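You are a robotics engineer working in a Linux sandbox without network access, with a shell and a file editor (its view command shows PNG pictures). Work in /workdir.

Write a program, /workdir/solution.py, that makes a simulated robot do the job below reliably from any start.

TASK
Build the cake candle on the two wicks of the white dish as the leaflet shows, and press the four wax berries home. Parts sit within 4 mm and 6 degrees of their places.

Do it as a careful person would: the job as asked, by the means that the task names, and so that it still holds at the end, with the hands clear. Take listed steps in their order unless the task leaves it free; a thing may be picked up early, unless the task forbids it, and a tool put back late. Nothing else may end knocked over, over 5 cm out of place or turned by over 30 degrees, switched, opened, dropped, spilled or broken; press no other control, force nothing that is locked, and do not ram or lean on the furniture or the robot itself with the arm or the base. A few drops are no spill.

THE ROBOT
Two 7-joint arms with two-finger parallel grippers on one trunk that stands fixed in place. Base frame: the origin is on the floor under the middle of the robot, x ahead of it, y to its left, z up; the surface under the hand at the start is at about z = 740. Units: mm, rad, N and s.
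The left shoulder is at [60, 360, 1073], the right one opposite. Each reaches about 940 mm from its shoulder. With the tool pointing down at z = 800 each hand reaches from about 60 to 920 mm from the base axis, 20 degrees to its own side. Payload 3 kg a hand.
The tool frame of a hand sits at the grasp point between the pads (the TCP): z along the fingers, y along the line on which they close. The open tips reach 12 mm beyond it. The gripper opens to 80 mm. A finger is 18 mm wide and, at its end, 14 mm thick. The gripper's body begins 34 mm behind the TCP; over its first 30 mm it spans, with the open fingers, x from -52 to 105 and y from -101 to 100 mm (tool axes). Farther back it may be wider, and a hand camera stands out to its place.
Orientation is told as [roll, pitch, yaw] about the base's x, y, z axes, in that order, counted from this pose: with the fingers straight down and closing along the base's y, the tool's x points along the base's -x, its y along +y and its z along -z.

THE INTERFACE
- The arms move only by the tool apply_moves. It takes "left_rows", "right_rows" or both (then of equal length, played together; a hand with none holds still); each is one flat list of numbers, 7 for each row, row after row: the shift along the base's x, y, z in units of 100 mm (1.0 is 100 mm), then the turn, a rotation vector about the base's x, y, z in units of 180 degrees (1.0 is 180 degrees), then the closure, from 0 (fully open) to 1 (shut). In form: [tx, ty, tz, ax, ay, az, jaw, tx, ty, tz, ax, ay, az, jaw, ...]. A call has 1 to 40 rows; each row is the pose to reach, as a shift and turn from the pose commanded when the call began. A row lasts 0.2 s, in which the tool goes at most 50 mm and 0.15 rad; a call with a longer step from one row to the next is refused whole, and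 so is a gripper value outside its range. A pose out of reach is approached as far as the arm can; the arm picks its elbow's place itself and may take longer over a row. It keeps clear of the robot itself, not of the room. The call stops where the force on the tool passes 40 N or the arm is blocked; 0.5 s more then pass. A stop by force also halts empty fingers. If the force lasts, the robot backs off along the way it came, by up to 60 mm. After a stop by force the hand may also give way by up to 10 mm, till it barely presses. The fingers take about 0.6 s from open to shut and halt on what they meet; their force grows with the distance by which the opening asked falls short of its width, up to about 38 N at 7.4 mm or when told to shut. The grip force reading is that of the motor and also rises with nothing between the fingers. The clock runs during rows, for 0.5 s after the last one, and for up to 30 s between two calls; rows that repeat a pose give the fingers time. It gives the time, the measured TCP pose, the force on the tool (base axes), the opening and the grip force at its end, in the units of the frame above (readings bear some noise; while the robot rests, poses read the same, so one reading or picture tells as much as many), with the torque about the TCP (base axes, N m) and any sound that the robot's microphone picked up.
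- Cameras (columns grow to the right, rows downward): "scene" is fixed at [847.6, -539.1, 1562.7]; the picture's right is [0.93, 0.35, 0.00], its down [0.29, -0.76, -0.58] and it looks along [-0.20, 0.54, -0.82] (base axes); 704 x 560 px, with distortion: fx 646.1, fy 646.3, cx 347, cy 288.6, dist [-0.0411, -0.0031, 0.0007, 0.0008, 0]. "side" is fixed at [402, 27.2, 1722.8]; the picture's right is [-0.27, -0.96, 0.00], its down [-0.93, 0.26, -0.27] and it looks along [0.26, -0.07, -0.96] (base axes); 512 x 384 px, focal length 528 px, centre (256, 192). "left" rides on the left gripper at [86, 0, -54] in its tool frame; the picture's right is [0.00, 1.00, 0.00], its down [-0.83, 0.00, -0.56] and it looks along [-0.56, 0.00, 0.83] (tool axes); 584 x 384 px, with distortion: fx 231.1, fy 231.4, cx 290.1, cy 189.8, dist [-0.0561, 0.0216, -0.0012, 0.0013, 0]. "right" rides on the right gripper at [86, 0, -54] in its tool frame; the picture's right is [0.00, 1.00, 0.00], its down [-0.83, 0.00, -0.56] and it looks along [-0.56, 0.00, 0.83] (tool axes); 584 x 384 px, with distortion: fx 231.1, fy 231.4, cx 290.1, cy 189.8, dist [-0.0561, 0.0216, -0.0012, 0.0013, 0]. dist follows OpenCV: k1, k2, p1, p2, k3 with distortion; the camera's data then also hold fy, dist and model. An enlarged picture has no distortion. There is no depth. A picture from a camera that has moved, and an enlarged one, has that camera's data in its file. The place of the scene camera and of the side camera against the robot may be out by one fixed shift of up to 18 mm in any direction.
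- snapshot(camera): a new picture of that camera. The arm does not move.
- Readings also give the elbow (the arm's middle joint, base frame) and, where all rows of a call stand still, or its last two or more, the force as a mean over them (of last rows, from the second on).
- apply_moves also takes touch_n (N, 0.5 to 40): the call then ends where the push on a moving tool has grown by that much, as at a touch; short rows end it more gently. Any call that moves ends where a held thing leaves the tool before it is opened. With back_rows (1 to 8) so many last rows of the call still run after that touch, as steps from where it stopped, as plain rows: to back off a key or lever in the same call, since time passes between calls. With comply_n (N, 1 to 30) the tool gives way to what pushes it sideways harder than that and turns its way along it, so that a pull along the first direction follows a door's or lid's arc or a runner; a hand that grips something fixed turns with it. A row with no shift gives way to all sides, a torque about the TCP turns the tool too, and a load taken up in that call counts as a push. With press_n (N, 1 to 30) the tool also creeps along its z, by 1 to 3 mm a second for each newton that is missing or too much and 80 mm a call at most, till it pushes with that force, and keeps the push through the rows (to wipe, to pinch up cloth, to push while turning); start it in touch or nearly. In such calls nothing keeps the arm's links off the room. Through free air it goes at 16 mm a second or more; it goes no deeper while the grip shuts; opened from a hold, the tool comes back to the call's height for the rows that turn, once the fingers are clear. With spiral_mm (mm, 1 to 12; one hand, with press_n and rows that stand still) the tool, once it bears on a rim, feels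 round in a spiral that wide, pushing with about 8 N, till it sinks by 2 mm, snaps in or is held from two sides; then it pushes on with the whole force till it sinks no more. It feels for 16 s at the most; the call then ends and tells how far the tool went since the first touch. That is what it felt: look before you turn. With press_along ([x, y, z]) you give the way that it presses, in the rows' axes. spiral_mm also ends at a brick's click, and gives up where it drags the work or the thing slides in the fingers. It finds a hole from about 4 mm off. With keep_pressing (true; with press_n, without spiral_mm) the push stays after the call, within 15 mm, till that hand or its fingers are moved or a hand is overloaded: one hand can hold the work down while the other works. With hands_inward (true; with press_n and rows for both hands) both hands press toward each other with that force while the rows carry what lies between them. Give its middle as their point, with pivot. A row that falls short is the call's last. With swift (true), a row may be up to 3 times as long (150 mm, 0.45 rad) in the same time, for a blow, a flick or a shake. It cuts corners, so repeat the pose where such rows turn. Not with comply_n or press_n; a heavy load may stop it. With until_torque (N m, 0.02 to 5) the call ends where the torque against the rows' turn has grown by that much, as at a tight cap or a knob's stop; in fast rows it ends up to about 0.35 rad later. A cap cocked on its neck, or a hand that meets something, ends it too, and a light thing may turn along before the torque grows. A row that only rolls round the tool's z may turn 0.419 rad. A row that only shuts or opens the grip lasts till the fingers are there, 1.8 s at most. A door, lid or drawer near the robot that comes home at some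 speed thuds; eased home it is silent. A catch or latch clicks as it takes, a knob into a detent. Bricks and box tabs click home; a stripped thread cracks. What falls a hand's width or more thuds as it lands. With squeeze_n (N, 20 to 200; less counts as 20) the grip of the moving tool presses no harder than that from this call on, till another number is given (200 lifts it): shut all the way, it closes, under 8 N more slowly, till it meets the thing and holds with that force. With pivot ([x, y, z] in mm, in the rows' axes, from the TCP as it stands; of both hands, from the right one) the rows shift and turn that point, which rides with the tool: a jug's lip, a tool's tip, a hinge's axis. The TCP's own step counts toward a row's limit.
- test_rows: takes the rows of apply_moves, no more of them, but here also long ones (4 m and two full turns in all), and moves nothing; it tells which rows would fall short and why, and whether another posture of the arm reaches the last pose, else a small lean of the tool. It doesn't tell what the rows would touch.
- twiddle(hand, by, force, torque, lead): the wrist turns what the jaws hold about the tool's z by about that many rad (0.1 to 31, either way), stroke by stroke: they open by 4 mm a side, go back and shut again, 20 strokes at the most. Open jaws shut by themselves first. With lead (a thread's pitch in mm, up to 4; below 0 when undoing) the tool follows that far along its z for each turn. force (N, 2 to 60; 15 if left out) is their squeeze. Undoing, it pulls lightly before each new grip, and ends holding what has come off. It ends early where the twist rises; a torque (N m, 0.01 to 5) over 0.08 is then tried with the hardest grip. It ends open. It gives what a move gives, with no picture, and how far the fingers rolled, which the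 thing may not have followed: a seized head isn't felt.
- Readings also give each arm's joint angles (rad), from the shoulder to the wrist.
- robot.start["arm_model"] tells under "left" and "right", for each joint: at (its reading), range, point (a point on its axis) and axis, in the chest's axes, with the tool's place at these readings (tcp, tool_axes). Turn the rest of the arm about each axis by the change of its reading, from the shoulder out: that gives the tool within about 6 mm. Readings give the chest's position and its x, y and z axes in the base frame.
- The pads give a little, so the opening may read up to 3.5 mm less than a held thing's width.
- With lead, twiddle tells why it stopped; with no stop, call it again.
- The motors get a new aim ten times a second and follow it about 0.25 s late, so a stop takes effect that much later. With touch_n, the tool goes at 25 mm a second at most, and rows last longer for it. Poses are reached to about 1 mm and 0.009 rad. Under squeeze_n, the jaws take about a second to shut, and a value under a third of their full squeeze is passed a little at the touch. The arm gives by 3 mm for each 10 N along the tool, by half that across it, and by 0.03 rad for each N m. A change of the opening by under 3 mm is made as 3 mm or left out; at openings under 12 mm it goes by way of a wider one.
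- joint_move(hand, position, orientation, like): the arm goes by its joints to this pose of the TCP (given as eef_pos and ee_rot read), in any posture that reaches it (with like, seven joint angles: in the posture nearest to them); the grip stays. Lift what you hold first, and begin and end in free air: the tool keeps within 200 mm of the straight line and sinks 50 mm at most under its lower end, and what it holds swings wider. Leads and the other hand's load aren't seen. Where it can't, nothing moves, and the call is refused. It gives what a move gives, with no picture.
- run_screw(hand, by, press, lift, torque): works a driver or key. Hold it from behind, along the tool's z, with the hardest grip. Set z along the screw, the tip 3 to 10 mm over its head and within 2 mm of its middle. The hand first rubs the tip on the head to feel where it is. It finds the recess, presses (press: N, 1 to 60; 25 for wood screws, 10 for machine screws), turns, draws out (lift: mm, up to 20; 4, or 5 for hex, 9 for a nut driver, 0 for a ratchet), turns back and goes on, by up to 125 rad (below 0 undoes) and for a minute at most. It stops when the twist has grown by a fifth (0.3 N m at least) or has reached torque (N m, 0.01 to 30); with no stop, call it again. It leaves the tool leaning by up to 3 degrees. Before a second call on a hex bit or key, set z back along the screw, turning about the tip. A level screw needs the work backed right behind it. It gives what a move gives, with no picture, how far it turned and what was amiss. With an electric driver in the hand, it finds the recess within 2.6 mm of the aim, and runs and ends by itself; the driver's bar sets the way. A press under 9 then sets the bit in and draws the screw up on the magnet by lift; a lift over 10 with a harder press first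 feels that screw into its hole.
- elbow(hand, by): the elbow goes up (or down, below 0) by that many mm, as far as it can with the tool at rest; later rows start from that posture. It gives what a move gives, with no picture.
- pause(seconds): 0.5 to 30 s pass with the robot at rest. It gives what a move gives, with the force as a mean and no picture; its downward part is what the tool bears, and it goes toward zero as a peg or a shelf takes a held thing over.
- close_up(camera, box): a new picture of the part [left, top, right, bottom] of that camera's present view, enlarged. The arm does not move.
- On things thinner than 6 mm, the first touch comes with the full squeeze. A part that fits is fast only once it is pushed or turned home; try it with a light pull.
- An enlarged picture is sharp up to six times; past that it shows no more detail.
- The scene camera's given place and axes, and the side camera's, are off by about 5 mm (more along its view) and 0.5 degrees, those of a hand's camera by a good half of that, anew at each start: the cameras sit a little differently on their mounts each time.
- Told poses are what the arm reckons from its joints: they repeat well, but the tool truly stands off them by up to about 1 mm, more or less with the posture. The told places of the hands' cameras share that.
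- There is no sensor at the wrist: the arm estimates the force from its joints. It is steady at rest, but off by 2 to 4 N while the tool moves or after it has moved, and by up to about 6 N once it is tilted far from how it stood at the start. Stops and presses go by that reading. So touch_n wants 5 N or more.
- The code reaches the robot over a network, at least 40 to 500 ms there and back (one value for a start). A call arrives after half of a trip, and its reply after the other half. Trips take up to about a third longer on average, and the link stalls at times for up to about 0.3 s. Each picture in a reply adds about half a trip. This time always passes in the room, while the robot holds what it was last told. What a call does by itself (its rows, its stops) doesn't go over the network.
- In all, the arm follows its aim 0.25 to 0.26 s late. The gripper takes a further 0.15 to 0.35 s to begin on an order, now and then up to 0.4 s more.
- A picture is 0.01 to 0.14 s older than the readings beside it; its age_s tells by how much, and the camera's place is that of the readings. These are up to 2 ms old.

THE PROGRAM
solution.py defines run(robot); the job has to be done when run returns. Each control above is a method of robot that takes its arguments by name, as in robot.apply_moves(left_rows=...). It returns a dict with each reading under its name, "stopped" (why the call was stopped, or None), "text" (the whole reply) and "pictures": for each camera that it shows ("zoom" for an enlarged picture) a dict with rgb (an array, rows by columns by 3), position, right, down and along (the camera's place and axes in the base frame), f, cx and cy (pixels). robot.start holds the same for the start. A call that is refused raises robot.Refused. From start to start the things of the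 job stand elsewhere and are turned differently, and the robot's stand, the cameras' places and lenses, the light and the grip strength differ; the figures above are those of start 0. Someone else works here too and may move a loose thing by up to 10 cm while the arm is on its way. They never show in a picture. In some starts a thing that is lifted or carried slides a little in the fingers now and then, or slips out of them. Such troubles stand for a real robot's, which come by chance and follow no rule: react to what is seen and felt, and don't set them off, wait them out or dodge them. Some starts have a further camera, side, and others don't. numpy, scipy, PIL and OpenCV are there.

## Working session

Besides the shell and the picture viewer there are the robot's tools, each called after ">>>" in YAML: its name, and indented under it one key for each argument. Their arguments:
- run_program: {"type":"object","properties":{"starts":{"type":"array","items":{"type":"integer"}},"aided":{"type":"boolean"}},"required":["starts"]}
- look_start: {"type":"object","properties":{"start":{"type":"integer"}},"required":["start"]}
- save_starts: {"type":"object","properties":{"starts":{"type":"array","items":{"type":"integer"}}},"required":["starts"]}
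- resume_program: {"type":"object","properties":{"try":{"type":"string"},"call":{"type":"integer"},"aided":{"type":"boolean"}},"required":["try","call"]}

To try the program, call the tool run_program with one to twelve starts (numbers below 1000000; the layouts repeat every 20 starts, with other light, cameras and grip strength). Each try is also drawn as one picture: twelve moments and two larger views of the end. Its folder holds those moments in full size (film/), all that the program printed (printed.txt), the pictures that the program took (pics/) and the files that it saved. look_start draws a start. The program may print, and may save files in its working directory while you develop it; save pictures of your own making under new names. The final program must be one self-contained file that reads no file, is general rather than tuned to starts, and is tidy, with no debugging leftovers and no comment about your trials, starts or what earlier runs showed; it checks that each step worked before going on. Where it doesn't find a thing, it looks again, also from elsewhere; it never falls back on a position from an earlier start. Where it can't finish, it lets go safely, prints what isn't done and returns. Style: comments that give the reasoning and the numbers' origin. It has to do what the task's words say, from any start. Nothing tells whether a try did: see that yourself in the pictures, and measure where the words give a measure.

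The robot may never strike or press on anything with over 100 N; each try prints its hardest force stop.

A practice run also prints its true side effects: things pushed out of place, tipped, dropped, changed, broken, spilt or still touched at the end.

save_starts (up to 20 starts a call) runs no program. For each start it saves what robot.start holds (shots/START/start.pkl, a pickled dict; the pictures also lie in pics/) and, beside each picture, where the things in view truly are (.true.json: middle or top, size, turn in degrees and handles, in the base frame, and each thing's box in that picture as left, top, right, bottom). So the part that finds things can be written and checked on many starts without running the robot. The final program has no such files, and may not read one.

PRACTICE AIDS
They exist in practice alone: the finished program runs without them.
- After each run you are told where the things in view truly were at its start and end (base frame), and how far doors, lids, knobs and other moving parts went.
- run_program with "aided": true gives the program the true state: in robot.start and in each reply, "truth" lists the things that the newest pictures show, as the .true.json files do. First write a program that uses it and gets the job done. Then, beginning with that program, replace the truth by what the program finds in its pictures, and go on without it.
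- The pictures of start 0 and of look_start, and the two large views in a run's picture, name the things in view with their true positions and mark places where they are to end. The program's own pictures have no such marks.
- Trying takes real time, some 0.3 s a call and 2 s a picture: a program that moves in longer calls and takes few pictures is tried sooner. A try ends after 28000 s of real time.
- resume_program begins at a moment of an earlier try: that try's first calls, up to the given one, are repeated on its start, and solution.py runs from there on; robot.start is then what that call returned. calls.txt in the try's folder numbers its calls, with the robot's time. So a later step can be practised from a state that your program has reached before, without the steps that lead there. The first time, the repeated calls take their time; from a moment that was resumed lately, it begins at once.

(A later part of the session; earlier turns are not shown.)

```bash
cd /workdir && cat src/a_base.py src/b_view.py src/c_hand.py
```

```text
"""Builds the cake candle: six wax layers on the dish's two wicks, then four berries.

Plan
  1. Both hand cameras survey the table; the same pictures calibrate their mounts.
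  2. Each layer is taken across its width, measured in the hand and lowered over the wicks.
  3. The berries lie on their sides. A hand takes one across its body, stands it on the other
     hand's fingers, takes it again from the tip, sets the peg in its socket and presses it home.
Every step is checked by sight or feel and is tried again when it did not work.

Units are mm, N and rad (degrees where a name or comment says so). A pose is a 4 x 4 matrix.
"""
from contextlib import suppress
from dataclasses import dataclass
from functools import cache, cached_property
from itertools import combinations, product

import cv2
import numpy as np
from scipy import ndimage
from scipy.optimize import least_squares
from scipy.spatial import KDTree
from scipy.spatial.transform import Rotation

# ---------------------------------------------------------------------------------------------
# The parts. Sizes were measured in enlarged pictures from several sides.
# ---------------------------------------------------------------------------------------------
TABLE = 740.0
ORDER = ("brown", "cream", "pink", "cream", "yellow", "green")    # the leaflet's steps 2 to 7
THICKNESS = {"brown": 14.0, "cream": 10.0, "pink": 14.0, "yellow": 14.0, "green": 11.0}
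LAYER = (120.0, 50.0)
DISH = (162.0, 88.0)
DISH_TOP = 9.0
WICKS = (-30.0, 30.0)                  # along the dish; the layers' holes lie alike
WICK_TOP = 95.0
BLOCK = (172.0, 34.0, 16.0)            # the wooden berry block, only ever an obstacle here
BLOCK_PITCH = 44.0                     # from one of its four holes to the next
# The leaflet's step 8, with each socket's place along the icing.
SOCKETS = ((-13.0, "blackberry"), (13.0, "blackberry"), (-48.0, "strawberry"), (48.0, "strawberry"))
# A berry's radius along its axis, from the middle of its thick part (0) toward the tip.
BASE = -8.0                            # its flat base, from which the peg sticks out
PEG_END = BASE - 8.8
PEG = [(PEG_END, 1.8), (PEG_END + 1, 2.7), (BASE + 1, 2.7)]
PROFILE = {
    "blackberry": [(BASE, 7.2), (-5.5, 8.6), (-0.7, 9.2), (4, 8.6), (8.5, 6.4), (11.7, 2.0)],
    "strawberry": [(BASE, 7.3), (-4.7, 10.1), (-1, 10.25), (3, 9.8), (7, 7.9), (12.5, 4.9), (14.3, 3.2), (15, 1.0)],
}

# Colours as (log R/G, log B/G, log G), less those of the table's wood in the same picture:
# that takes out the colour cast and the exposure. Each is a middle and a half range.
COLOUR = {
    "brown": ((0.19, 0.29, -0.80), (0.14, 0.21, 0.60)),
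    "pink": ((0.27, 0.60, -0.15), (0.14, 0.16, 0.60)),
    "yellow": ((-0.02, -0.36, 0.10), (0.12, 0.21, 0.55)),
    "green": ((-0.43, 0.20, 0.15), (0.12, 0.11, 0.60)),
    "white": ((-0.18, 0.45, 0.35), (0.10, 0.15, 0.50)),
    "wood": ((0.01, 0.05, -0.20), (0.10, 0.24, 0.75)),
    "pad": ((-0.18, 0.40, -1.55), (0.22, 0.30, 0.85)),       # the black finger pads
    "mat": ((-0.35, 0.38, -0.15), (0.09, 0.11, 0.50)),     # the green table next to the wooden one
}
WOOD_HUE = np.array([0.17, -0.51])     # the wood's own log R/G and log B/G in white light

HANDS = ("left", "right")
UP = np.array([0.0, 0.0, 1.0])
inv = np.linalg.inv
norm = np.linalg.norm


class Trouble(Exception):
    """A step did not work out; it may be tried again."""


# ---------------------------------------------------------------------------------------------
# Geometry
# ---------------------------------------------------------------------------------------------
def unit(v):
    v = np.asarray(v, float)
    return v / np.maximum(norm(v, axis=-1, keepdims=True), 1e-9)


def across(v, axis):
    """The direction of v's part at right angles to the unit vector axis."""
    return unit(v - axis * np.dot(v, axis))


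def wrap(angle, period=2 * np.pi):
    return (angle + period / 2) % period - period / 2


def frame(position=(0, 0, 0), turn=(0, 0, 0)):
    pose = np.eye(4)
    pose[:3, :3] = cv2.Rodrigues(np.array(turn, float))[0]
    pose[:3, 3] = position
    return pose


def flat(x, y, z, yaw):
    return frame((x, y, z), (0, 0, yaw))


def axes(position, x, z):
    """The pose with this z axis whose x axis comes closest to x."""
    z = unit(z)
    x = across(np.asarray(x, float), z)
    pose = frame(position)
    pose[:3, :3] = np.c_[x, np.cross(z, x), z]
    return pose


def put(pose, points):
    return np.asarray(points, float) @ pose[:3, :3].T + pose[:3, 3]


def raised(pose, by):
    return frame((0, 0, by)) @ pose


def at_least(pose, z):
    return raised(pose, max(0.0, z - pose[2, 3]))


def yaw_of(pose):
    return np.arctan2(pose[1, 0], pose[0, 0])


def turn_of(pose):
    return Rotation.from_matrix(pose[:3, :3]).as_rotvec()


def gap(a, b):
    """Distance and angle between two poses."""
    return norm(a[:3, 3] - b[:3, 3]), norm(turn_of(inv(a) @ b))


DOWN = np.diag([-1.0, 1.0, -1.0, 1.0])


def aim(position, yaw=0.0, pitch=0.0, roll=0.0):
    """A tool pose, in degrees from straight down. A positive pitch raises the camera's side."""
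    yaw, pitch, roll = np.radians([yaw, pitch, roll])
    return flat(*position, yaw) @ frame(turn=(0, pitch, 0)) @ frame(turn=(roll, 0, 0)) @ DOWN


def yaw_and_lean(pose):
    """Splits a tool's orientation into a yaw and a lean (a rotation vector) that turns with it."""
    axis = np.cross(-UP, pose[:3, 2])
    lean = unit(axis) * np.arctan2(norm(axis), -pose[2, 2])
    yaw = yaw_of(frame(turn=-lean) @ pose @ DOWN)
    return yaw, put(flat(0, 0, 0, -yaw), lean)


# ---------------------------------------------------------------------------------------------
# Pictures
# ---------------------------------------------------------------------------------------------
def camera_pose(picture):
    return axes(picture["position"], picture["right"], picture["along"])


class View:
    """One picture of a hand's camera, with the pose and the opening that the hand had."""

    def __init__(self, hand, picture, before=()):
        self.hand, self.before = hand, list(before)
        self.opening = hand.opening
        self.tool = camera_pose(picture) @ inv(hand.told_mount)
        self.tools = {other: self.tool if other is hand else other.pose for other in hand.body.hands}
        self.focal = np.array([picture["f"], picture.get("fy", picture["f"])])
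        self.centre = np.array([picture["cx"], picture["cy"]])
        self.dist = np.array(picture.get("dist", np.zeros(5)), float)
        self.rgb = picture["rgb"]
        self.image = cv2.GaussianBlur(self.rgb.astype(np.float32), (0, 0), 0.8)
        self.size = np.array(self.rgb.shape[1::-1])

    @property
    def pose(self):
        return self.tool @ self.hand.mount

    @property
    def eye(self):
        return self.pose[:3, 3]

    def pixels(self, points, pose=None):
        """Where points of the base frame show; those behind the camera land far outside."""
        local = put(inv(self.pose if pose is None else pose), points)
        xy = np.clip(local[..., :2] / np.maximum(local[..., 2:], 1e-3), -3, 3)
        if self.dist.any():
            k1, k2, p1, p2, _ = self.dist
            x, y = xy[..., 0], xy[..., 1]
            r2 = np.minimum(x * x + y * y, 3.0)      # the polynomial only holds within the picture
            gain = 1 + k1 * r2 + k2 * r2 * r2
            xy = np.stack([x * gain + 2 * p1 * x * y + p2 * (r2 + 2 * x * x),
                           y * gain + p1 * (r2 + 2 * y * y) + 2 * p2 * x * y], -1)
        return xy * self.focal + self.centre

    def shows(self, points):
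        pixels = self.pixels(points)
        return np.all((pixels > 0) & (pixels < self.size), -1)

    def rays(self, pixels):
        xy = (np.asarray(pixels, float).reshape(-1, 1, 2) - self.centre) / self.focal
        xy = cv2.undistortPoints(xy, np.eye(3), self.dist)[:, 0]
        return unit(np.c_[xy, np.ones(len(xy))]) @ self.pose[:3, :3].T

    def on_plane(self, pixels, z):
        rays = self.rays(pixels)
        return self.eye + rays * (z - self.eye[2]) / np.minimum(rays[:, 2:], -1e-3)

    def scale(self, points):
        """Pixels per mm at these points."""
        return self.focal[0] / np.maximum(put(inv(self.pose), points)[..., 2], 1.0)

    def sample(self, pixels, image=None):
        image = self.image if image is None else image
        grid = np.asarray(pixels, np.float32).reshape(len(pixels), -1, 2)
        values = cv2.remap(image, grid, None, cv2.INTER_LINEAR)
        return values.reshape(np.shape(pixels)[:-1] + image.shape[2:])

    def covered(self, solids):
        """The mask of the picture that these convex solids (each a set of points) hide."""
        mask = np.zeros(self.size[::-1], np.uint8)
        for points in solids:
            hull = cv2.convexHull(np.round(self.pixels(points)).astype(np.int32))
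            cv2.fillConvexPoly(mask, hull, 1)
        return mask

    def clear(self, solids=(), margin=1.0):
        """The mask of what is hidden neither by the hand itself nor by these solids."""
        own = [put(self.tool, corners(box, margin)) for box in hand_boxes(self.opening)[:SEEN_BOXES]]
        mask = 1 - self.covered(own + self.before + list(solids))
        mask[[0, 1, -2, -1]] = mask[:, [0, 1, -2, -1]] = 0
        return mask

    def logs(self):
        """Log R/G, log B/G and log G of each pixel. The 3 calms the grain in the dark."""
        red, green, blue = np.moveaxis(np.log(self.image + 3), 2, 0)
        return np.dstack([red - green, blue - green, green])

    def wood(self):
        """The wood's colour: the median of the yellow-brown pixels, far the most of the table."""
        logs = self.logs()[::3, ::3].reshape(-1, 3)
        hue = WOOD_HUE if self.hand.wood is None else self.hand.wood[:2]
        woody = np.all(np.abs(logs[:, :2] - hue) < (0.12, 0.22), 1)
        if woody.mean() < 0.05 and self.hand.wood is not None:
            return self.hand.wood
        return np.median(logs[woody] if woody.any() else logs, 0)

    @cached_property
    def colours(self):
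        """Each pixel's colour in the terms of COLOUR."""
        return self.logs() - np.r_[self.hand.wood[:2], self.wood()[2]].astype(np.float32)

    def mask(self, kind):
        """The pixels that have the colour of this kind of thing."""
        if kind in PROFILE:            # berries are dark in green and lean to magenta, like nothing near them
            red, blue = self.colours[..., 0] + WOOD_HUE[0], self.colours[..., 1] + WOOD_HUE[1]
            # Near sure pixels the test is milder: blur mixes a thin peg with what lies behind it, and
            # a strawberry's rim mirrors the table over some 3 mm.
            if kind == "strawberry":
                sure, maybe = (red > 0.65) & (blue > -0.35), (red > 0.55) & (blue < red - 0.55)
                near = self.focal[0] / 45
            else:
                sure = (red + blue > 0.33) & (blue > 0.08) & (red < 0.65) & (blue > red - 0.25)
                maybe = (red + blue > 0.03) & (blue > red - 0.38) & (red > 0.1) & (self.colours[..., 2] < -0.3)
                near = 8
            return sure | (maybe & (cv2.dilate(sure.astype(np.uint8), np.ones((2 * int(near) + 1,) * 2)) > 0))
        middle, spread = COLOUR["white" if kind in ("cream", "dish") else kind]
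        return np.all(np.abs(self.colours - middle) < spread, -1)


# ---------------------------------------------------------------------------------------------
# The hands
# ---------------------------------------------------------------------------------------------
FINGER_TIP = 12.0                      # beyond the TCP
FINGER_HALF = 9.0                      # half a finger's width
NO_LIMIT = {"squeeze_n": 200}          # under a limit the jaws creep and may end 3 mm off the opening asked
SEEN_BOXES = 7                         # the first of hand_boxes, which its own camera sees


def hand_boxes(opening):
    """The hand as boxes (x, y and z ranges) in the tool frame, as the other hand's camera measured it."""
    finger = [((-9, 9), (0, 14.5), (-6, FINGER_TIP)), ((-10, 10), (6, 20), (-15, -6)), ((-11, 11), (8, 26), (-34, -15))]
    boxes = [(x, sorted(side * (opening / 2 + np.array(y))), z) for side in (1, -1) for x, y, z in finger]
    return np.array(boxes + [
        ((-19, 19), (-101, 101), (-100, -34)), ((-32, 32), (-45, 45), (-106, -60)),        # palm
        ((-52, -29), (-17, 17), (-81, -44)),                                               # box on its back
        ((72, 105), (-14, 14), (-81, -47)), ((25, 90), (-14, 14), (-100, -72)),            # camera, stalk
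        ((-45, 45), (-45, 45), (-240, -106)), ((-80, -40), (40, 80), (-140, -106))], float)    # wrist, knob


def corners(box, margin=0.0):
    return np.array(list(product(*(np.asarray(box) + (-margin, margin)))))


def around(point, radius):
    return point + corners([(-radius, radius)] * 3) * 0.75


class Hand:
    """One arm with its gripper and camera."""

    SHOULDER = np.array([60.0, 360.0, 1073.0])
    WRIST_RANGE = (-3.648, 2.077)      # of the last joint

    def __init__(self, body, name):
        self.body, self.name = body, name
        self.side = 1 if name == "left" else -1
        self.shoulder = self.SHOULDER * (1, self.side, 1)
        self.closure = 0.0
        self.load = None               # the Part that it holds, with its pose in the tool frame
        picture = body.robot.start["pictures"][name]
        self.told_mount = inv(self.pose) @ camera_pose(picture)
        self.mount = self.told_mount
        self.wood = None
        self.first_angles = self.reading("joint angles")
        self.first_view = View(self, picture)

    def reading(self, key):
        return np.array(self.body.state[f"{self.name}_{key}"], float)

    @property
    def pose(self):
        roll, pitch, yaw = np.degrees(self.reading("ee_rot"))
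        return aim(self.reading("eef_pos"), yaw, pitch, roll)

    @property
    def opening(self):
        return float(self.reading("gripper_width"))

    def posture(self, pose):
        """Spare reach, wrist bend and last joint angle at a pose, with the elbow up.

        From the arm's model: the wrist lies 207 behind the TCP and 88 aside; shoulder to elbow
        is 327 and elbow to wrist 393, and the forearm's axis is 0.21 rad steeper than that line.
        """
        z = pose[:3, 2]
        behind = pose[:3, 3] - 207 * z
        aside = across((self.shoulder - behind) * (1, 1, 0), z)
        for _ in range(4):
            line = behind + 88 * aside - self.shoulder
            length = norm(line)
            slope = np.arccos(np.clip((393 ** 2 + length ** 2 - 327 ** 2) / (2 * 393 * length), -1, 1)) + 0.21
            forearm = unit(line) * np.cos(slope) - across(UP, unit(line)) * np.sin(slope)
            aside = unit(aside - 2 * across(forearm, z))
        middle = np.mean(self.WRIST_RANGE)
        last = self.side * np.arctan2(aside @ pose[:3, 1], aside @ pose[:3, 0])
        return 719 - length, np.arccos(forearm @ z), middle + wrap(last - middle)

    def strain(self, pose):
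        """0 for an easy pose, about 1 at the arm's limits, infinite beyond them."""
        spare, bend, last = self.posture(pose)
        room = min(last - self.WRIST_RANGE[0], self.WRIST_RANGE[1] - last)
        if spare < 4 or room < 0.06 or bend < 0.1:
            return np.inf
        return max(0, 1 - spare / 40) + max(0, 1 - room / 0.5) + max(0, 1 - bend / 0.45)

    def full_yaw(self, pose, last):
        """The tool's yaw, counted on through full turns as the last joint's angle has it."""
        outward = pose[:2, 3] - self.shoulder[:2]
        expected = np.arctan2(outward[1], outward[0]) + self.side * last
        return expected + wrap(yaw_and_lean(pose)[0] - expected)

    def path(self, targets, step=40.0, turn=0.13):
        """Poses along straight lines through the targets, turning the way the wrist can."""
        poses, start = [], self.pose
        yaw, lean = self.full_yaw(start, self.reading("joint angles")[6]), yaw_and_lean(start)[1]
        for end in targets:
            distance, angle = gap(start, end)
            new_yaw, new_lean = yaw_and_lean(end)
            new_yaw = yaw + wrap(new_yaw - yaw) if angle < 0.3 else self.full_yaw(end, self.posture(end)[2])
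            count = int(max(distance / step, (abs(new_yaw - yaw) + norm(new_lean - lean)) / turn)) + 1
            for part in np.arange(1, count + 1) / count:
                position = start[:3, 3] + part * (end[:3, 3] - start[:3, 3])
                poses.append(flat(*position, yaw + part * (new_yaw - yaw)) @ frame(turn=lean + part * (new_lean - lean)) @ DOWN)
            start, yaw, lean = end, new_yaw, new_lean
        return poses

    def rows(self, poses):
        here, rows, last = self.pose, [], np.zeros(3)
        for pose in poses:
            turn = turn_of(pose @ inv(here))
            last = min(turn, turn - 2 * np.pi * unit(turn), key=lambda way: norm(way - last))    # on past half a turn
            rows += [*(pose[:3, 3] - here[:3, 3]) / 100, *last / np.pi, self.closure]
        return {f"{self.name}_rows": [float(value) for value in rows]}

    def play(self, poses, **options):
        """Runs through the poses, under half a turn to a call; returns why it stopped, or None."""
        for first in range(0, len(poses), 22):
            stopped = self.body.call("apply_moves", **self.rows(poses[first:first + 22]), **options)
            if stopped:
                return stopped
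        return None

    def can(self, *targets):
        """Whether the robot itself expects to get through these poses from where the hand is."""
        try:
            return "in reach" in self.body.robot.test_rows(**self.rows(self.path(targets, 150, 0.7)))["text"]
        except self.body.robot.Refused:
            return False

    def move(self, *targets, step=40.0, opening=None):
        """A move through free air, which has to arrive."""
        if opening is not None:
            self.closure = 1 - opening / 80
        poses = self.path(targets, step)
        stopped = self.play(poses, **({} if opening is None else NO_LIMIT))
        for _ in range(2):
            # The arm may stall where its wrist has to swing round, and a move out of a touch first unbends it.
            stalled = stopped and "blocked" in stopped and norm(self.reading("wrist_force")) < 10
            if stalled or not stopped and gap(self.pose, targets[-1])[0] > 2.5:
                reached = np.argmin([np.dot(gap(self.pose, pose), (1, 300)) for pose in poses])
                stopped = self.play(self.path(poses[reached:], step))
        distance, angle = gap(self.pose, targets[-1])
        if stopped or distance > 4 or angle > 0.04:
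            raise Trouble(f"the {self.name} hand fell short by {distance:.0f} mm and {angle:.2f} rad ({stopped})")

    def untwist(self):
        """Goes back to the start's posture. Left alone, the joints wander toward their limits."""
        if np.abs(self.reading("joint angles") - self.first_angles)[:5].max() > 0.8:
            with suppress(Trouble):
                self.body.call("joint_move", hand=self.name, position=self.reading("eef_pos").tolist(),
                               orientation=self.reading("ee_rot").tolist(), like=self.first_angles.tolist())
            note('untwist', self.name, self.reading("joint angles"), self.body.state["stopped"])

    def is_holding(self):
        """Jaws that lose what they hold shut to under 1 mm; a berry is the thinnest load."""
        return self.load is not None and self.opening > 12

    def settle(self, target, within=0.5):
        """Takes out what the joints' friction leaves of a move, up to about 1 mm."""
        for _ in range(3):
            distance, angle = gap(self.pose, target)
            if distance < within and angle < 0.01:
                return
            self.move(target, step=15)

    def feel(self, target, force=7.0, step=5.0):
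        """Goes toward the target until it touches something; returns how far it stayed short."""
        direction = unit(target[:3, 3] - self.pose[:3, 3])
        self.play(self.path([target], step), touch_n=force)
        return float((target[:3, 3] - self.pose[:3, 3]) @ direction)

    def open(self, opening):
        self.closure, self.load = 1 - opening / 80, None
        self.play([self.pose], **NO_LIMIT)
        self.body.call("pause", seconds=0.5)       # the fingers may begin that late

    def shut(self, force):
        self.closure = 1.0
        self.play([self.pose], squeeze_n=force)
        self.body.call("pause", seconds=0.5)

    def finger_tips(self):
        return [put(self.pose, corners(box, 1)) for box in hand_boxes(self.opening)[[0, 3]]]

    def snapshot(self):
        return View(self, self.body.robot.snapshot(camera=self.name)["pictures"][self.name])

    def close_up(self, points, before=()):
        """An enlarged picture of the part of the view that holds these points, with solids before them."""
        whole = self.first_view
        pixels = whole.pixels(points, self.pose @ self.mount)
        middle, half = (pixels.max(0) + pixels.min(0)) / 2, np.maximum(np.ptp(pixels, axis=0) / 2 + 4, 32)
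        low, high = np.maximum(middle - half, 0), np.minimum(middle + half, whole.size)
        if np.any(high - low < 16):
            raise Trouble(f"the {self.name} camera does not face what it should look at")
        reply = self.body.robot.close_up(camera=self.name, box=[int(v) for v in (*low, *high)])
        return View(self, reply["pictures"]["zoom"], before)

    def facing(self, point, distance, yaw, pitch):
        """The tool pose whose camera has the point in the middle of its picture."""
        pose = aim((0, 0, 0), yaw, pitch)
        return frame(point - put(pose @ self.mount, (0, 0, distance))) @ pose


class Body:
    """The robot with its latest readings."""

    def __init__(self, robot):
        self.robot, self.state, self.hands = robot, robot.start, []
        self.hands = [Hand(self, name) for name in HANDS]
        self.snapped = False           # whether the microphone has heard a snap since this was last reset

    def call(self, control, **arguments):
        try:
            self.state = getattr(self.robot, control)(**arguments)
        except self.robot.Refused as refusal:
            raise Trouble(f"{control} was refused: {refusal}") from refusal
        self.snapped |= "snap" in str(self.state.get("heard"))
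        return self.state["stopped"]

    def other(self, hand):
        return self.hands[1 - self.hands.index(hand)]
```

```bash
cd /workdir && cat src/d_fit.py src/e_find.py
```

```text
# ---------------------------------------------------------------------------------------------
# Measuring: a part's outline is laid over the pictures and moved till it fits
# ---------------------------------------------------------------------------------------------
def slab(size, rings, corner=4.5):
    """A block with rounded corners, from rings of (inset, height) over its underside's middle."""
    points = []
    for (inset, z), quarter, step in product(rings, range(4), range(4)):
        angle = (quarter + step / 3) * np.pi / 2
        sign = np.sign([np.cos((quarter + 0.5) * np.pi / 2), np.sin((quarter + 0.5) * np.pi / 2)])
        centre = sign * (np.array(size) / 2 - corner - inset)
        points.append([*(centre + corner * np.array([np.cos(angle), np.sin(angle)])), z])
    return np.array(points)


def lathe(profile):
    """A round solid about the z axis, from (z, radius) pairs."""
    angles = np.arange(24) * np.pi / 12
    return np.array([[r * np.cos(a), r * np.sin(a), z] for z, r in profile for a in angles])


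# Each shape is a list of convex pieces. The cream is a plate with a rim of beads; its shape spans their crowns.
SHAPES = {kind: [slab(LAYER, [(0, 0), (0, thickness)])] for kind, thickness in THICKNESS.items()}
BEAD = lathe([(5 + 5 * np.sin(angle), 5.2 * np.cos(angle)) for angle in np.linspace(-1.2, 1.2, 7)])
SHAPES["cream"] = [np.vstack([slab(LAYER, [(3, 0), (3, 10)], 3)] + [BEAD + (x, y, 0) for x in (-55, 55) for y in (-20, 20)])]
SHAPES["dish"] = [slab(DISH, [(0.5, 2), (0, 4), (0, 7), (1.5, DISH_TOP)], 5)]
SHAPES["block"] = [slab(BLOCK[:2], [(0, 0), (0, BLOCK[2])])]
TOP_FACES = {kind: [slab(LAYER, [(0, THICKNESS[kind])])] for kind in THICKNESS if kind != "cream"}
SHAPES.update({kind: [lathe(profile), lathe(PEG)] for kind, profile in PROFILE.items()})
# A finger pad's outline as its own camera sees it, from the middle of its gripping face.
SHAPES["pad"] = [np.array([[side * x, y, z] for side in (1, -1) for y in (0.6, 9.4)
                           for x, z in ((9.45, -5.3), (9.45, 6.2), (8.7, 9.1), (6.55, 11.25), (3.65, 12))])]


@cache
def surface_points(kind):
    points = np.vstack(SHAPES[kind])
    if kind in PROFILE:
        return points
    (x, y, top) = points.max(0)
    return np.array(list(product(np.linspace(-x, x, int(x / 2.5)), np.linspace(-y, y, int(y / 2.5)), (top / 3, top))))


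@dataclass(eq=False)
class Part:
    kind: str
    pose: np.ndarray       # of a slab: its underside's middle, x along it; of a berry: z to the tip

    @property
    def place(self):
        return self.pose[:3, 3]

    @property
    def is_berry(self):
        return self.kind in PROFILE

    def surface(self):
        """Points on it, close enough together that no finger passes between them."""
        return put(self.pose, surface_points(self.kind))

    def solids(self, margin=0.0):
        """The convex pieces in the base frame, each blown up by the margin."""
        return [put(self.pose, piece + margin * np.sign(piece - piece.mean(0))) for piece in SHAPES[self.kind]]


def outline(view, pieces, pose):
    """Points of convex pieces on their common outline in a view, with pixels and outward normals."""
    found, hulls = [], []
    for piece in pieces:
        pixels = view.pixels(put(pose, piece)).astype(np.float32)
        order = cv2.convexHull(pixels, returnPoints=False)[:, 0]
        order = np.r_[order, order[0]]
        run = np.r_[0, np.cumsum(norm(np.diff(pixels[order], axis=0), axis=1))]
        stops = np.linspace(0, run[-1], int(np.clip(run[-1] / 4, 24, 140)), endpoint=False)
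        points, ahead = [np.stack([np.interp(stops + lead, run, piece[order, k]) for k in range(3)], 1) for lead in (0, 0.5)]
        here = view.pixels(put(pose, points))
        tangents = unit(view.pixels(put(pose, ahead)) - here)
        found.append((points, here, tangents[:, ::-1] * (1, -1)))
        hulls.append(pixels[order])
    bare = [[all(cv2.pointPolygonTest(hull, tuple(pixel), True) < -2 for k, hull in enumerate(hulls) if k != own)
             for pixel in found[own][1]] for own in range(len(found))]
    return [np.vstack([piece[column][keep] for piece, keep in zip(found, bare)]) for column in range(3)]


def likeness(view, kind, solids=()):
    """1 where a view has the part's colour, -1 where not, 0 where the hand or a solid is before it."""
    return (2 * view.mask(kind).astype(np.float32) - 1) * view.clear(solids)


class Trace:
    """Where a part's outline truly runs in a view, within a reach (mm) of where it is expected."""

    def __init__(self, view, like, kind, pose, reach):
        points, pixels, normals = outline(view, TOP_FACES.get(kind, SHAPES[kind]), pose)
        if kind == "cream":            # only at the crowns, 10 mm apart, does it reach its shape's outline
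            beads = points[:, :2] + (55, 20)
            points[:, :2] -= np.where(np.abs(points[:, :2]) < (55, 20), wrap(beads, 10), 0)
            pixels = view.pixels(put(pose, points))
        scale = view.scale(put(pose, points))
        span = int(np.clip(reach * np.median(scale), 3, 90)) + 4
        steps = np.arange(-span, span + 1.0)
        lines = view.sample(pixels[:, None] + steps[:, None] * normals[:, None], like)
        seen = np.all(lines[:, span - 4:span + 5] != 0, 1)
        # Going outward, the part ends where the longest run of its colour ends.
        total = np.cumsum(lines - 1e-3, axis=1)
        end = np.argmax(total - np.minimum.accumulate(total, axis=1), axis=1)
        near = np.take_along_axis(lines, np.clip(end[:, None] + np.arange(-3, 5), 0, 2 * span), 1)
        good = (near[:, :3].mean(1) > 0.3) & (near[:, -3:].mean(1) < -0.3) & (end >= 3) & (end < 2 * span - 3)
        shift = steps[end] + 0.5
        if kind in TOP_FACES:
            # Where a side shows beyond the top's edge, only its shade marks that edge. It is
            # taken once the other edges have brought the outline close.
            side = np.sum((view.pixels(put(pose, points * (1, 1, 0))) - pixels) * normals, 1)
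            shift[side > 1] = 0
            good = np.where(side > 1, (side > 4) & (reach < 2.5) & seen & (lines[:, span - 3] > 0), good)
            seen &= (side <= 1) | (side > 4)
        # The colour test shifts a blurred edge a little; the steepest change of colour does not.
        fine = shift[:, None] + np.arange(-3.5, 4, 0.5)
        colours = view.sample(pixels[:, None] + fine[..., None] * normals[:, None])
        weight = np.sum((colours[:, 2:] - colours[:, :-2]) ** 2, axis=2) ** 2 + 1e-6
        shift = np.sum(weight * fine[:, 1:-1], 1) / weight.sum(1)
        self.view, self.points, self.normals, self.scale = view, points[good], normals[good], scale[good]
        self.pixels = (pixels + shift[:, None] * normals)[good]
        self.visible = np.count_nonzero(seen | good)

    def misfit(self, pose, camera=None):
        """By how many mm the outline at this pose passes each traced point."""
        return np.sum((self.view.pixels(put(pose, self.points), camera) - self.pixels) * self.normals, 1) / self.scale


def fit(kind, guess, views, slack, reach=8.0, solids=(), holder=None):
    """The pose that fits these views best, and the share of the visible outline that agrees with it.

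    slack tells how far the pose may be from the guess, along and about its own axes (mm, rad).
    The pose of a part that a hand holds is given and returned in that hand's frame.
    """
    likes = [likeness(view, kind, solids) for view in views]
    slack = np.array(slack, float)
    # Knobbly outlines may run a little inside or outside the shape, which is no sign of distance.
    swell = 0.0 if kind in TOP_FACES else 0.5 if kind in PROFILE else 0.1
    state = np.zeros(10)

    def pose_of(state):
        return guess @ frame(state[:3] * slack[:3], state[3:6] * slack[3:])

    def shown(state):
        """The part's pose for each view. The two arms' told poses disagree by up to 2 mm."""
        if holder is None:
            return [pose_of(state)] * len(views)
        return [frame(2 * state[7:] * (view.hand is not holder)) @ view.tools[holder] @ pose_of(state) for view in views]

    def errors(state):
        return [trace.misfit(pose) + swell * state[6] for trace, pose in zip(traces, shown(state))]

    for width in np.maximum([reach, reach * 0.6, reach * 0.3, 1.5, 1.0], 1.0):
        traces = [Trace(view, like, kind, pose, width) for view, like, pose in zip(views, likes, shown(state))]
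        state = least_squares(lambda s: np.r_[tamed(np.concatenate(errors(s)), width / 2), s], state, max_nfev=8).x
    agreeing = sum(np.count_nonzero(np.abs(error) < 1 + 1 / trace.scale) for trace, error in zip(traces, errors(state)))
    return pose_of(state), agreeing / max(sum(trace.visible for trace in traces), 24)


def tamed(errors, width):
    """Errors whose squares grow only slowly beyond the width, so that stray ones count for little."""
    return np.sign(errors) * width * np.sqrt(np.log1p((errors / width) ** 2))


def calibrate(hand, views, parts):
    """Finds how the camera truly sits on the hand, and with that where these flat parts lie.

    It is the one mount with which all views agree on the parts and show the pads in their places.
    """
    sightings = [(view, likeness(view, part.kind), k) for view in views for k, part in enumerate(parts) if view.shows(part.place)]
    pads = [(view, 2 * view.mask("pad").astype(np.float32) - 1, view.tool @ flat(0, 0, 0, turn) @ frame((0, view.opening / 2, 0)))
            for view in views for turn in (0, np.pi)]
    state = np.zeros(6 + 3 * len(parts))

    def unpack(state):
        mount = hand.told_mount @ frame(state[:3], state[3:6] / 200)
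        return mount, [part.pose @ flat(x, y, 0, turn / 50) for part, (x, y, turn) in zip(parts, state[6:].reshape(-1, 3))]

    for reach in (12, 8, 4, 2, 1.5):
        hand.mount, poses = unpack(state)
        traces = [(Trace(view, like, parts[k].kind, poses[k], reach), k) for view, like, k in sightings]
        pad_traces = [(Trace(view, like, "pad", pose, reach * 0.7), pose) for view, like, pose in pads]

        def misfit(state):
            mount, poses = unpack(state)
            errors = [trace.misfit(poses[k], trace.view.tool @ mount) for trace, k in traces]
            errors += [2 * trace.misfit(pose, trace.view.tool @ mount) for trace, pose in pad_traces]
            return np.r_[tamed(np.concatenate(errors), reach / 4), state / 10]

        state = least_squares(misfit, state, max_nfev=6).x
    hand.mount, poses = unpack(state)
    for part, pose in zip(parts, poses):
        part.pose = pose


# ---------------------------------------------------------------------------------------------
# Finding: the views vote on a map of the table
# ---------------------------------------------------------------------------------------------
CELL = 3.0
MAP_CORNER = np.array([270.0, -510.0])      # the map covers what the hands can reach
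GRID = np.stack(np.meshgrid(np.arange(260), np.arange(340), indexing="ij"), -1) * CELL + MAP_CORNER


def votes(views, images, z):
    """For each cell of the map at this height, the mean of what the images (1, -1, 0) say."""
    points = np.dstack([GRID, np.full(GRID.shape[:2], z)])
    said = np.array([view.sample(view.pixels(points), image) for view, image in zip(views, images)])
    return said.sum(0) / np.maximum(np.abs(said).sum(0), 1)


def footprint(part, margin=0.0):
    """The map's cells under a part."""
    mask = np.zeros(GRID.shape[:2], np.uint8)
    cells = np.round((np.vstack(part.solids(margin))[:, :2] - MAP_CORNER) / CELL).astype(np.int32)
    return cv2.fillConvexPoly(mask, cv2.convexHull(cells[:, ::-1].copy()), 1) > 0


def best_rectangle(said, size, hollow):
    """The rectangle that is fullest, but for its hollow, and has least round it: score (to 1.5) and pose."""
    offsets = np.stack(np.meshgrid(*[np.arange(-36, 37) * CELL] * 2, indexing="ij"), -1)
    best = (-np.inf, None)
    for yaw in np.radians(np.arange(0, 180, 4)):
        local = np.abs(offsets @ flat(0, 0, 0, yaw)[:2, :2])
        outside = np.max(local - np.array(size) / 2, -1)
        inner, ring = (outside < -1) & np.any(2 * local >= hollow, -1), (outside > 2) & (outside < 12)
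        scores = cv2.filter2D(said, -1, inner / inner.sum() - 0.5 * ring / ring.sum(), borderType=cv2.BORDER_CONSTANT)
        cell = np.unravel_index(np.argmax(scores), scores.shape)
        if scores[cell] > best[0]:
            best = (scores[cell], flat(*GRID[cell], TABLE, yaw))
    return best


def find_slab(views, kind, barred, neutral=()):
    """A layer or the dish outside the barred cells, or None. Neutral colours count neither way."""
    images = [likeness(view, kind) for view in views]
    for (view, image), colour in product(zip(views, images), neutral):
        image[view.mask(colour)] = 0
    # Of the dish only the rim counts, which the cake leaves bare.
    size, hollow, top = (DISH, np.add(LAYER, 12), DISH_TOP) if kind == "dish" else (LAYER, (0, 0), THICKNESS[kind])
    score, pose = best_rectangle(np.where(barred, -0.3, votes(views, images, TABLE + top)), size, hollow)
    note('slab', kind, score, pose[:2, 3])
    return Part(kind, pose) if score > (0.65 if kind == "dish" else 0.8) else None


def berry_spots(view, kind):
    """The pixels in the middle of the blobs that have a berry's colour and about its size."""
    mask = cv2.morphologyEx(view.mask(kind).astype(np.uint8), cv2.MORPH_CLOSE, np.ones((3, 3)))
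    count, _, stats, middles = cv2.connectedComponentsWithStats(mask)
    if count < 2:
        return np.zeros((0, 2))
    # A berry shows about 300 square mm; the margins allow for slant and for a berry on the cake.
    area = stats[1:, cv2.CC_STAT_AREA] / view.scale(view.on_plane(middles[1:], TABLE + 10)) ** 2
    return middles[1:][(area > 70) & (area < 1100)]


def find_berries(views, kind):
    """Where the rays to blobs of this colour cross, as points in the order of their support."""
    rays = [(view, view.rays(spots)) for view in views if len(spots := berry_spots(view, kind))]
    clear = {view: view.clear() for view in views}
    found = []
    for (one, these), (two, those) in combinations(rays, 2):
        for this, that in product(these, those):
            lengths = np.linalg.lstsq(np.c_[this, -that], two.eye - one.eye, rcond=None)[0]
            ends = one.eye + lengths[0] * this, two.eye + lengths[1] * that
            point = np.mean(ends, 0)
            if this @ that > 0.98 or norm(ends[0] - ends[1]) > 6 or not TABLE + 2 < point[2] < TABLE + WICK_TOP + 10:
                continue
            misses = np.array([norm(np.cross(point - view.eye, directions), axis=1).min() for view, directions in rays])
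            seeing = sum(view.sample(view.pixels(point[None]), clear[view])[0] for view in views)
            if np.count_nonzero(misses < 7) > 0.55 * seeing:
                found.append((np.sum(np.maximum(7 - misses, 0)), point))
    points = []
    for _, point in sorted(found, key=lambda entry: -entry[0]):
        if all(norm(point - other) > 15 for other in points):
            points.append(point)
    return points


def berry_near(views, kind, point):
    """The middle of the berry that these close views show within 25 mm of the point."""
    rows, sums = [np.eye(3) * 0.02], [point * 0.02]        # with one view, the distance stays as it was
    for view in views:
        scale = view.scale(point)
        # Wearing 3.5 mm off the blob takes away the peg and parts berries that touch.
        body = cv2.distanceTransform(ndimage.binary_fill_holes(view.mask(kind)).astype(np.uint8), cv2.DIST_L2, 3) > 3.5 * scale
        middles = cv2.connectedComponentsWithStats(body.astype(np.uint8))[3][1:]
        misses = norm(middles - view.pixels(point), axis=1) / scale
        if misses.min(initial=99) > 25:
            raise Trouble(f"the {kind} is not where it was")
        ray = view.rays(middles[np.argmin(misses)])[0]
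        rows.append(np.eye(3) - np.outer(ray, ray))
        sums.append(rows[-1] @ view.eye)
    return np.linalg.lstsq(np.vstack(rows), np.concatenate(sums), rcond=None)[0]


def lying_berry(views, kind, point, *known):
    """The pose of the berry at this point, and how well it agrees: it is tried in all directions."""
    likes = [np.maximum(likeness(view, kind), -0.4) for view in views]     # masks err on the small side

    def cover(pose):
        return sum(like[view.covered(Part(kind, pose).solids()) > 0].sum() / view.scale(point) ** 2 for view, like in zip(views, likes))

    # From upright: a blackberry rests at 87 degrees and a strawberry at 114; either may lean or stand.
    guesses = [flat(*point, heading) @ frame(turn=(0, tilt, 0))
               for heading in np.radians(np.arange(0, 360, 20)) for tilt in np.radians([20, 55, 87, 114, 160])]
    fits = [fit(kind, guess, views, (4, 4, 4, 0.4, 0.4, 0), 5) for guess in (*sorted(guesses, key=cover)[-3:], *known)]
    return max(fits, key=lambda found: cover(found[0]))


def hole_near(view, place):
    """The middle of the dark hole within 6 mm of this pose's origin, in its xy plane; or None."""
    steps = np.arange(-40, 41) / 4
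    points = np.stack(np.meshgrid(steps, steps, 0, indexing="ij"), -1)[:, :, 0]
    green = view.sample(view.pixels(put(place, points)))[..., 1]
    labels, count = ndimage.label(green < 0.55 * np.percentile(green, 70))
    for hole in sorted((points[labels == k + 1] for k in range(count)), key=len, reverse=True):
        if 4 < len(hole) / 16 < 70 and norm(hole.mean(0)) < 6:      # square mm: the holes are 4 and 6 mm wide
            note('hole', hole.mean(0), len(hole) / 16)
            return hole.mean(0)
    return None


def table_images(views, parts):
    """1 where a view shows bare table or one of the parts, -1 where it shows something else."""
    solids = [solid for part in parts for solid in part.solids(5)]
    return [(2 * (view.mask("wood") | view.mask("mat") | view.covered(solids)).astype(np.float32) - 1) * view.clear() for view in views]


def table_ends(views):
    """The x of the table's near edge, and the frame of the leaflet's foot (x from the robot away)."""
    middle = np.abs(GRID[0, :, 1]) < 300
    bare, xs, ys = votes(views, table_images(views, []), TABLE)[:, middle], GRID[:, 0, 0], GRID[0, middle, 1]
    near = xs[np.argmin(np.cumsum(bare[:100] + 0.3, axis=0), 0)]
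    far = xs[150 + np.argmax(np.cumsum(bare[150:], axis=0), 0)]
    # The leaflet hides the table over more than half of this width, from one straight line on.
    slope, x = max(product(np.arange(-0.2, 0.2, 0.01), xs[150:230]), key=lambda line: np.sum(np.maximum(5 - np.abs(far - line[0] * ys - line[1]), 0)))
    return np.median(near), flat(x, 0, TABLE, -np.arctan(slope))


def find_blocks(views):
    """The berry block has the table's colour, so it is known by its row of four dark holes."""
    images = []
    for view in views:
        green = view.colours[..., 2]
        dark = cv2.morphologyEx(green, cv2.MORPH_BLACKHAT, np.ones((9, 9))) > 0.3
        images.append((2 * cv2.dilate(dark.astype(np.float32), np.ones((3, 3))) - 1) * view.clear())
    labels, _ = ndimage.label(votes(views, images, TABLE + BLOCK[2]) > 0.2)
    holes = np.array([GRID[patch].mean((0, 1)) for patch in ndimage.find_objects(labels) if max(labels[patch].shape) < 7])
    blocks = []
    for a, b in combinations(holes, 2):
        if abs(norm(b - a) - 3 * BLOCK_PITCH) < 4 and all(norm(holes - a - (b - a) * k / 3, axis=1).min() < 3.5 for k in (1, 2)):
            blocks.append(Part("block", flat(*(a + b) / 2, TABLE, np.arctan2(*(b - a)[::-1]))))
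    return blocks


def find_clutter(views, parts, near, foot):
    """Points that fill the other things: the room through which nearly no view sees the table."""
    images = table_images(views, parts)
    for view, image in zip(views, images):
        rows, columns = np.nonzero(image < 0)
        spots = view.on_plane(np.c_[columns, rows], TABLE)
        image[rows, columns] *= (spots[:, 0] > near + 6) & (put(inv(foot), spots)[:, 0] < -8)    # not floor or leaflet
    points = []
    for z in TABLE + np.arange(6, 64, 8):                                     # the tape gun is 58 high
        cells = GRID[ndimage.binary_opening(votes(views, images, z) < -0.6, np.ones((3, 3)))]
        points.append(np.c_[cells, np.full(len(cells), z + 3)])
    return np.vstack(points)
```

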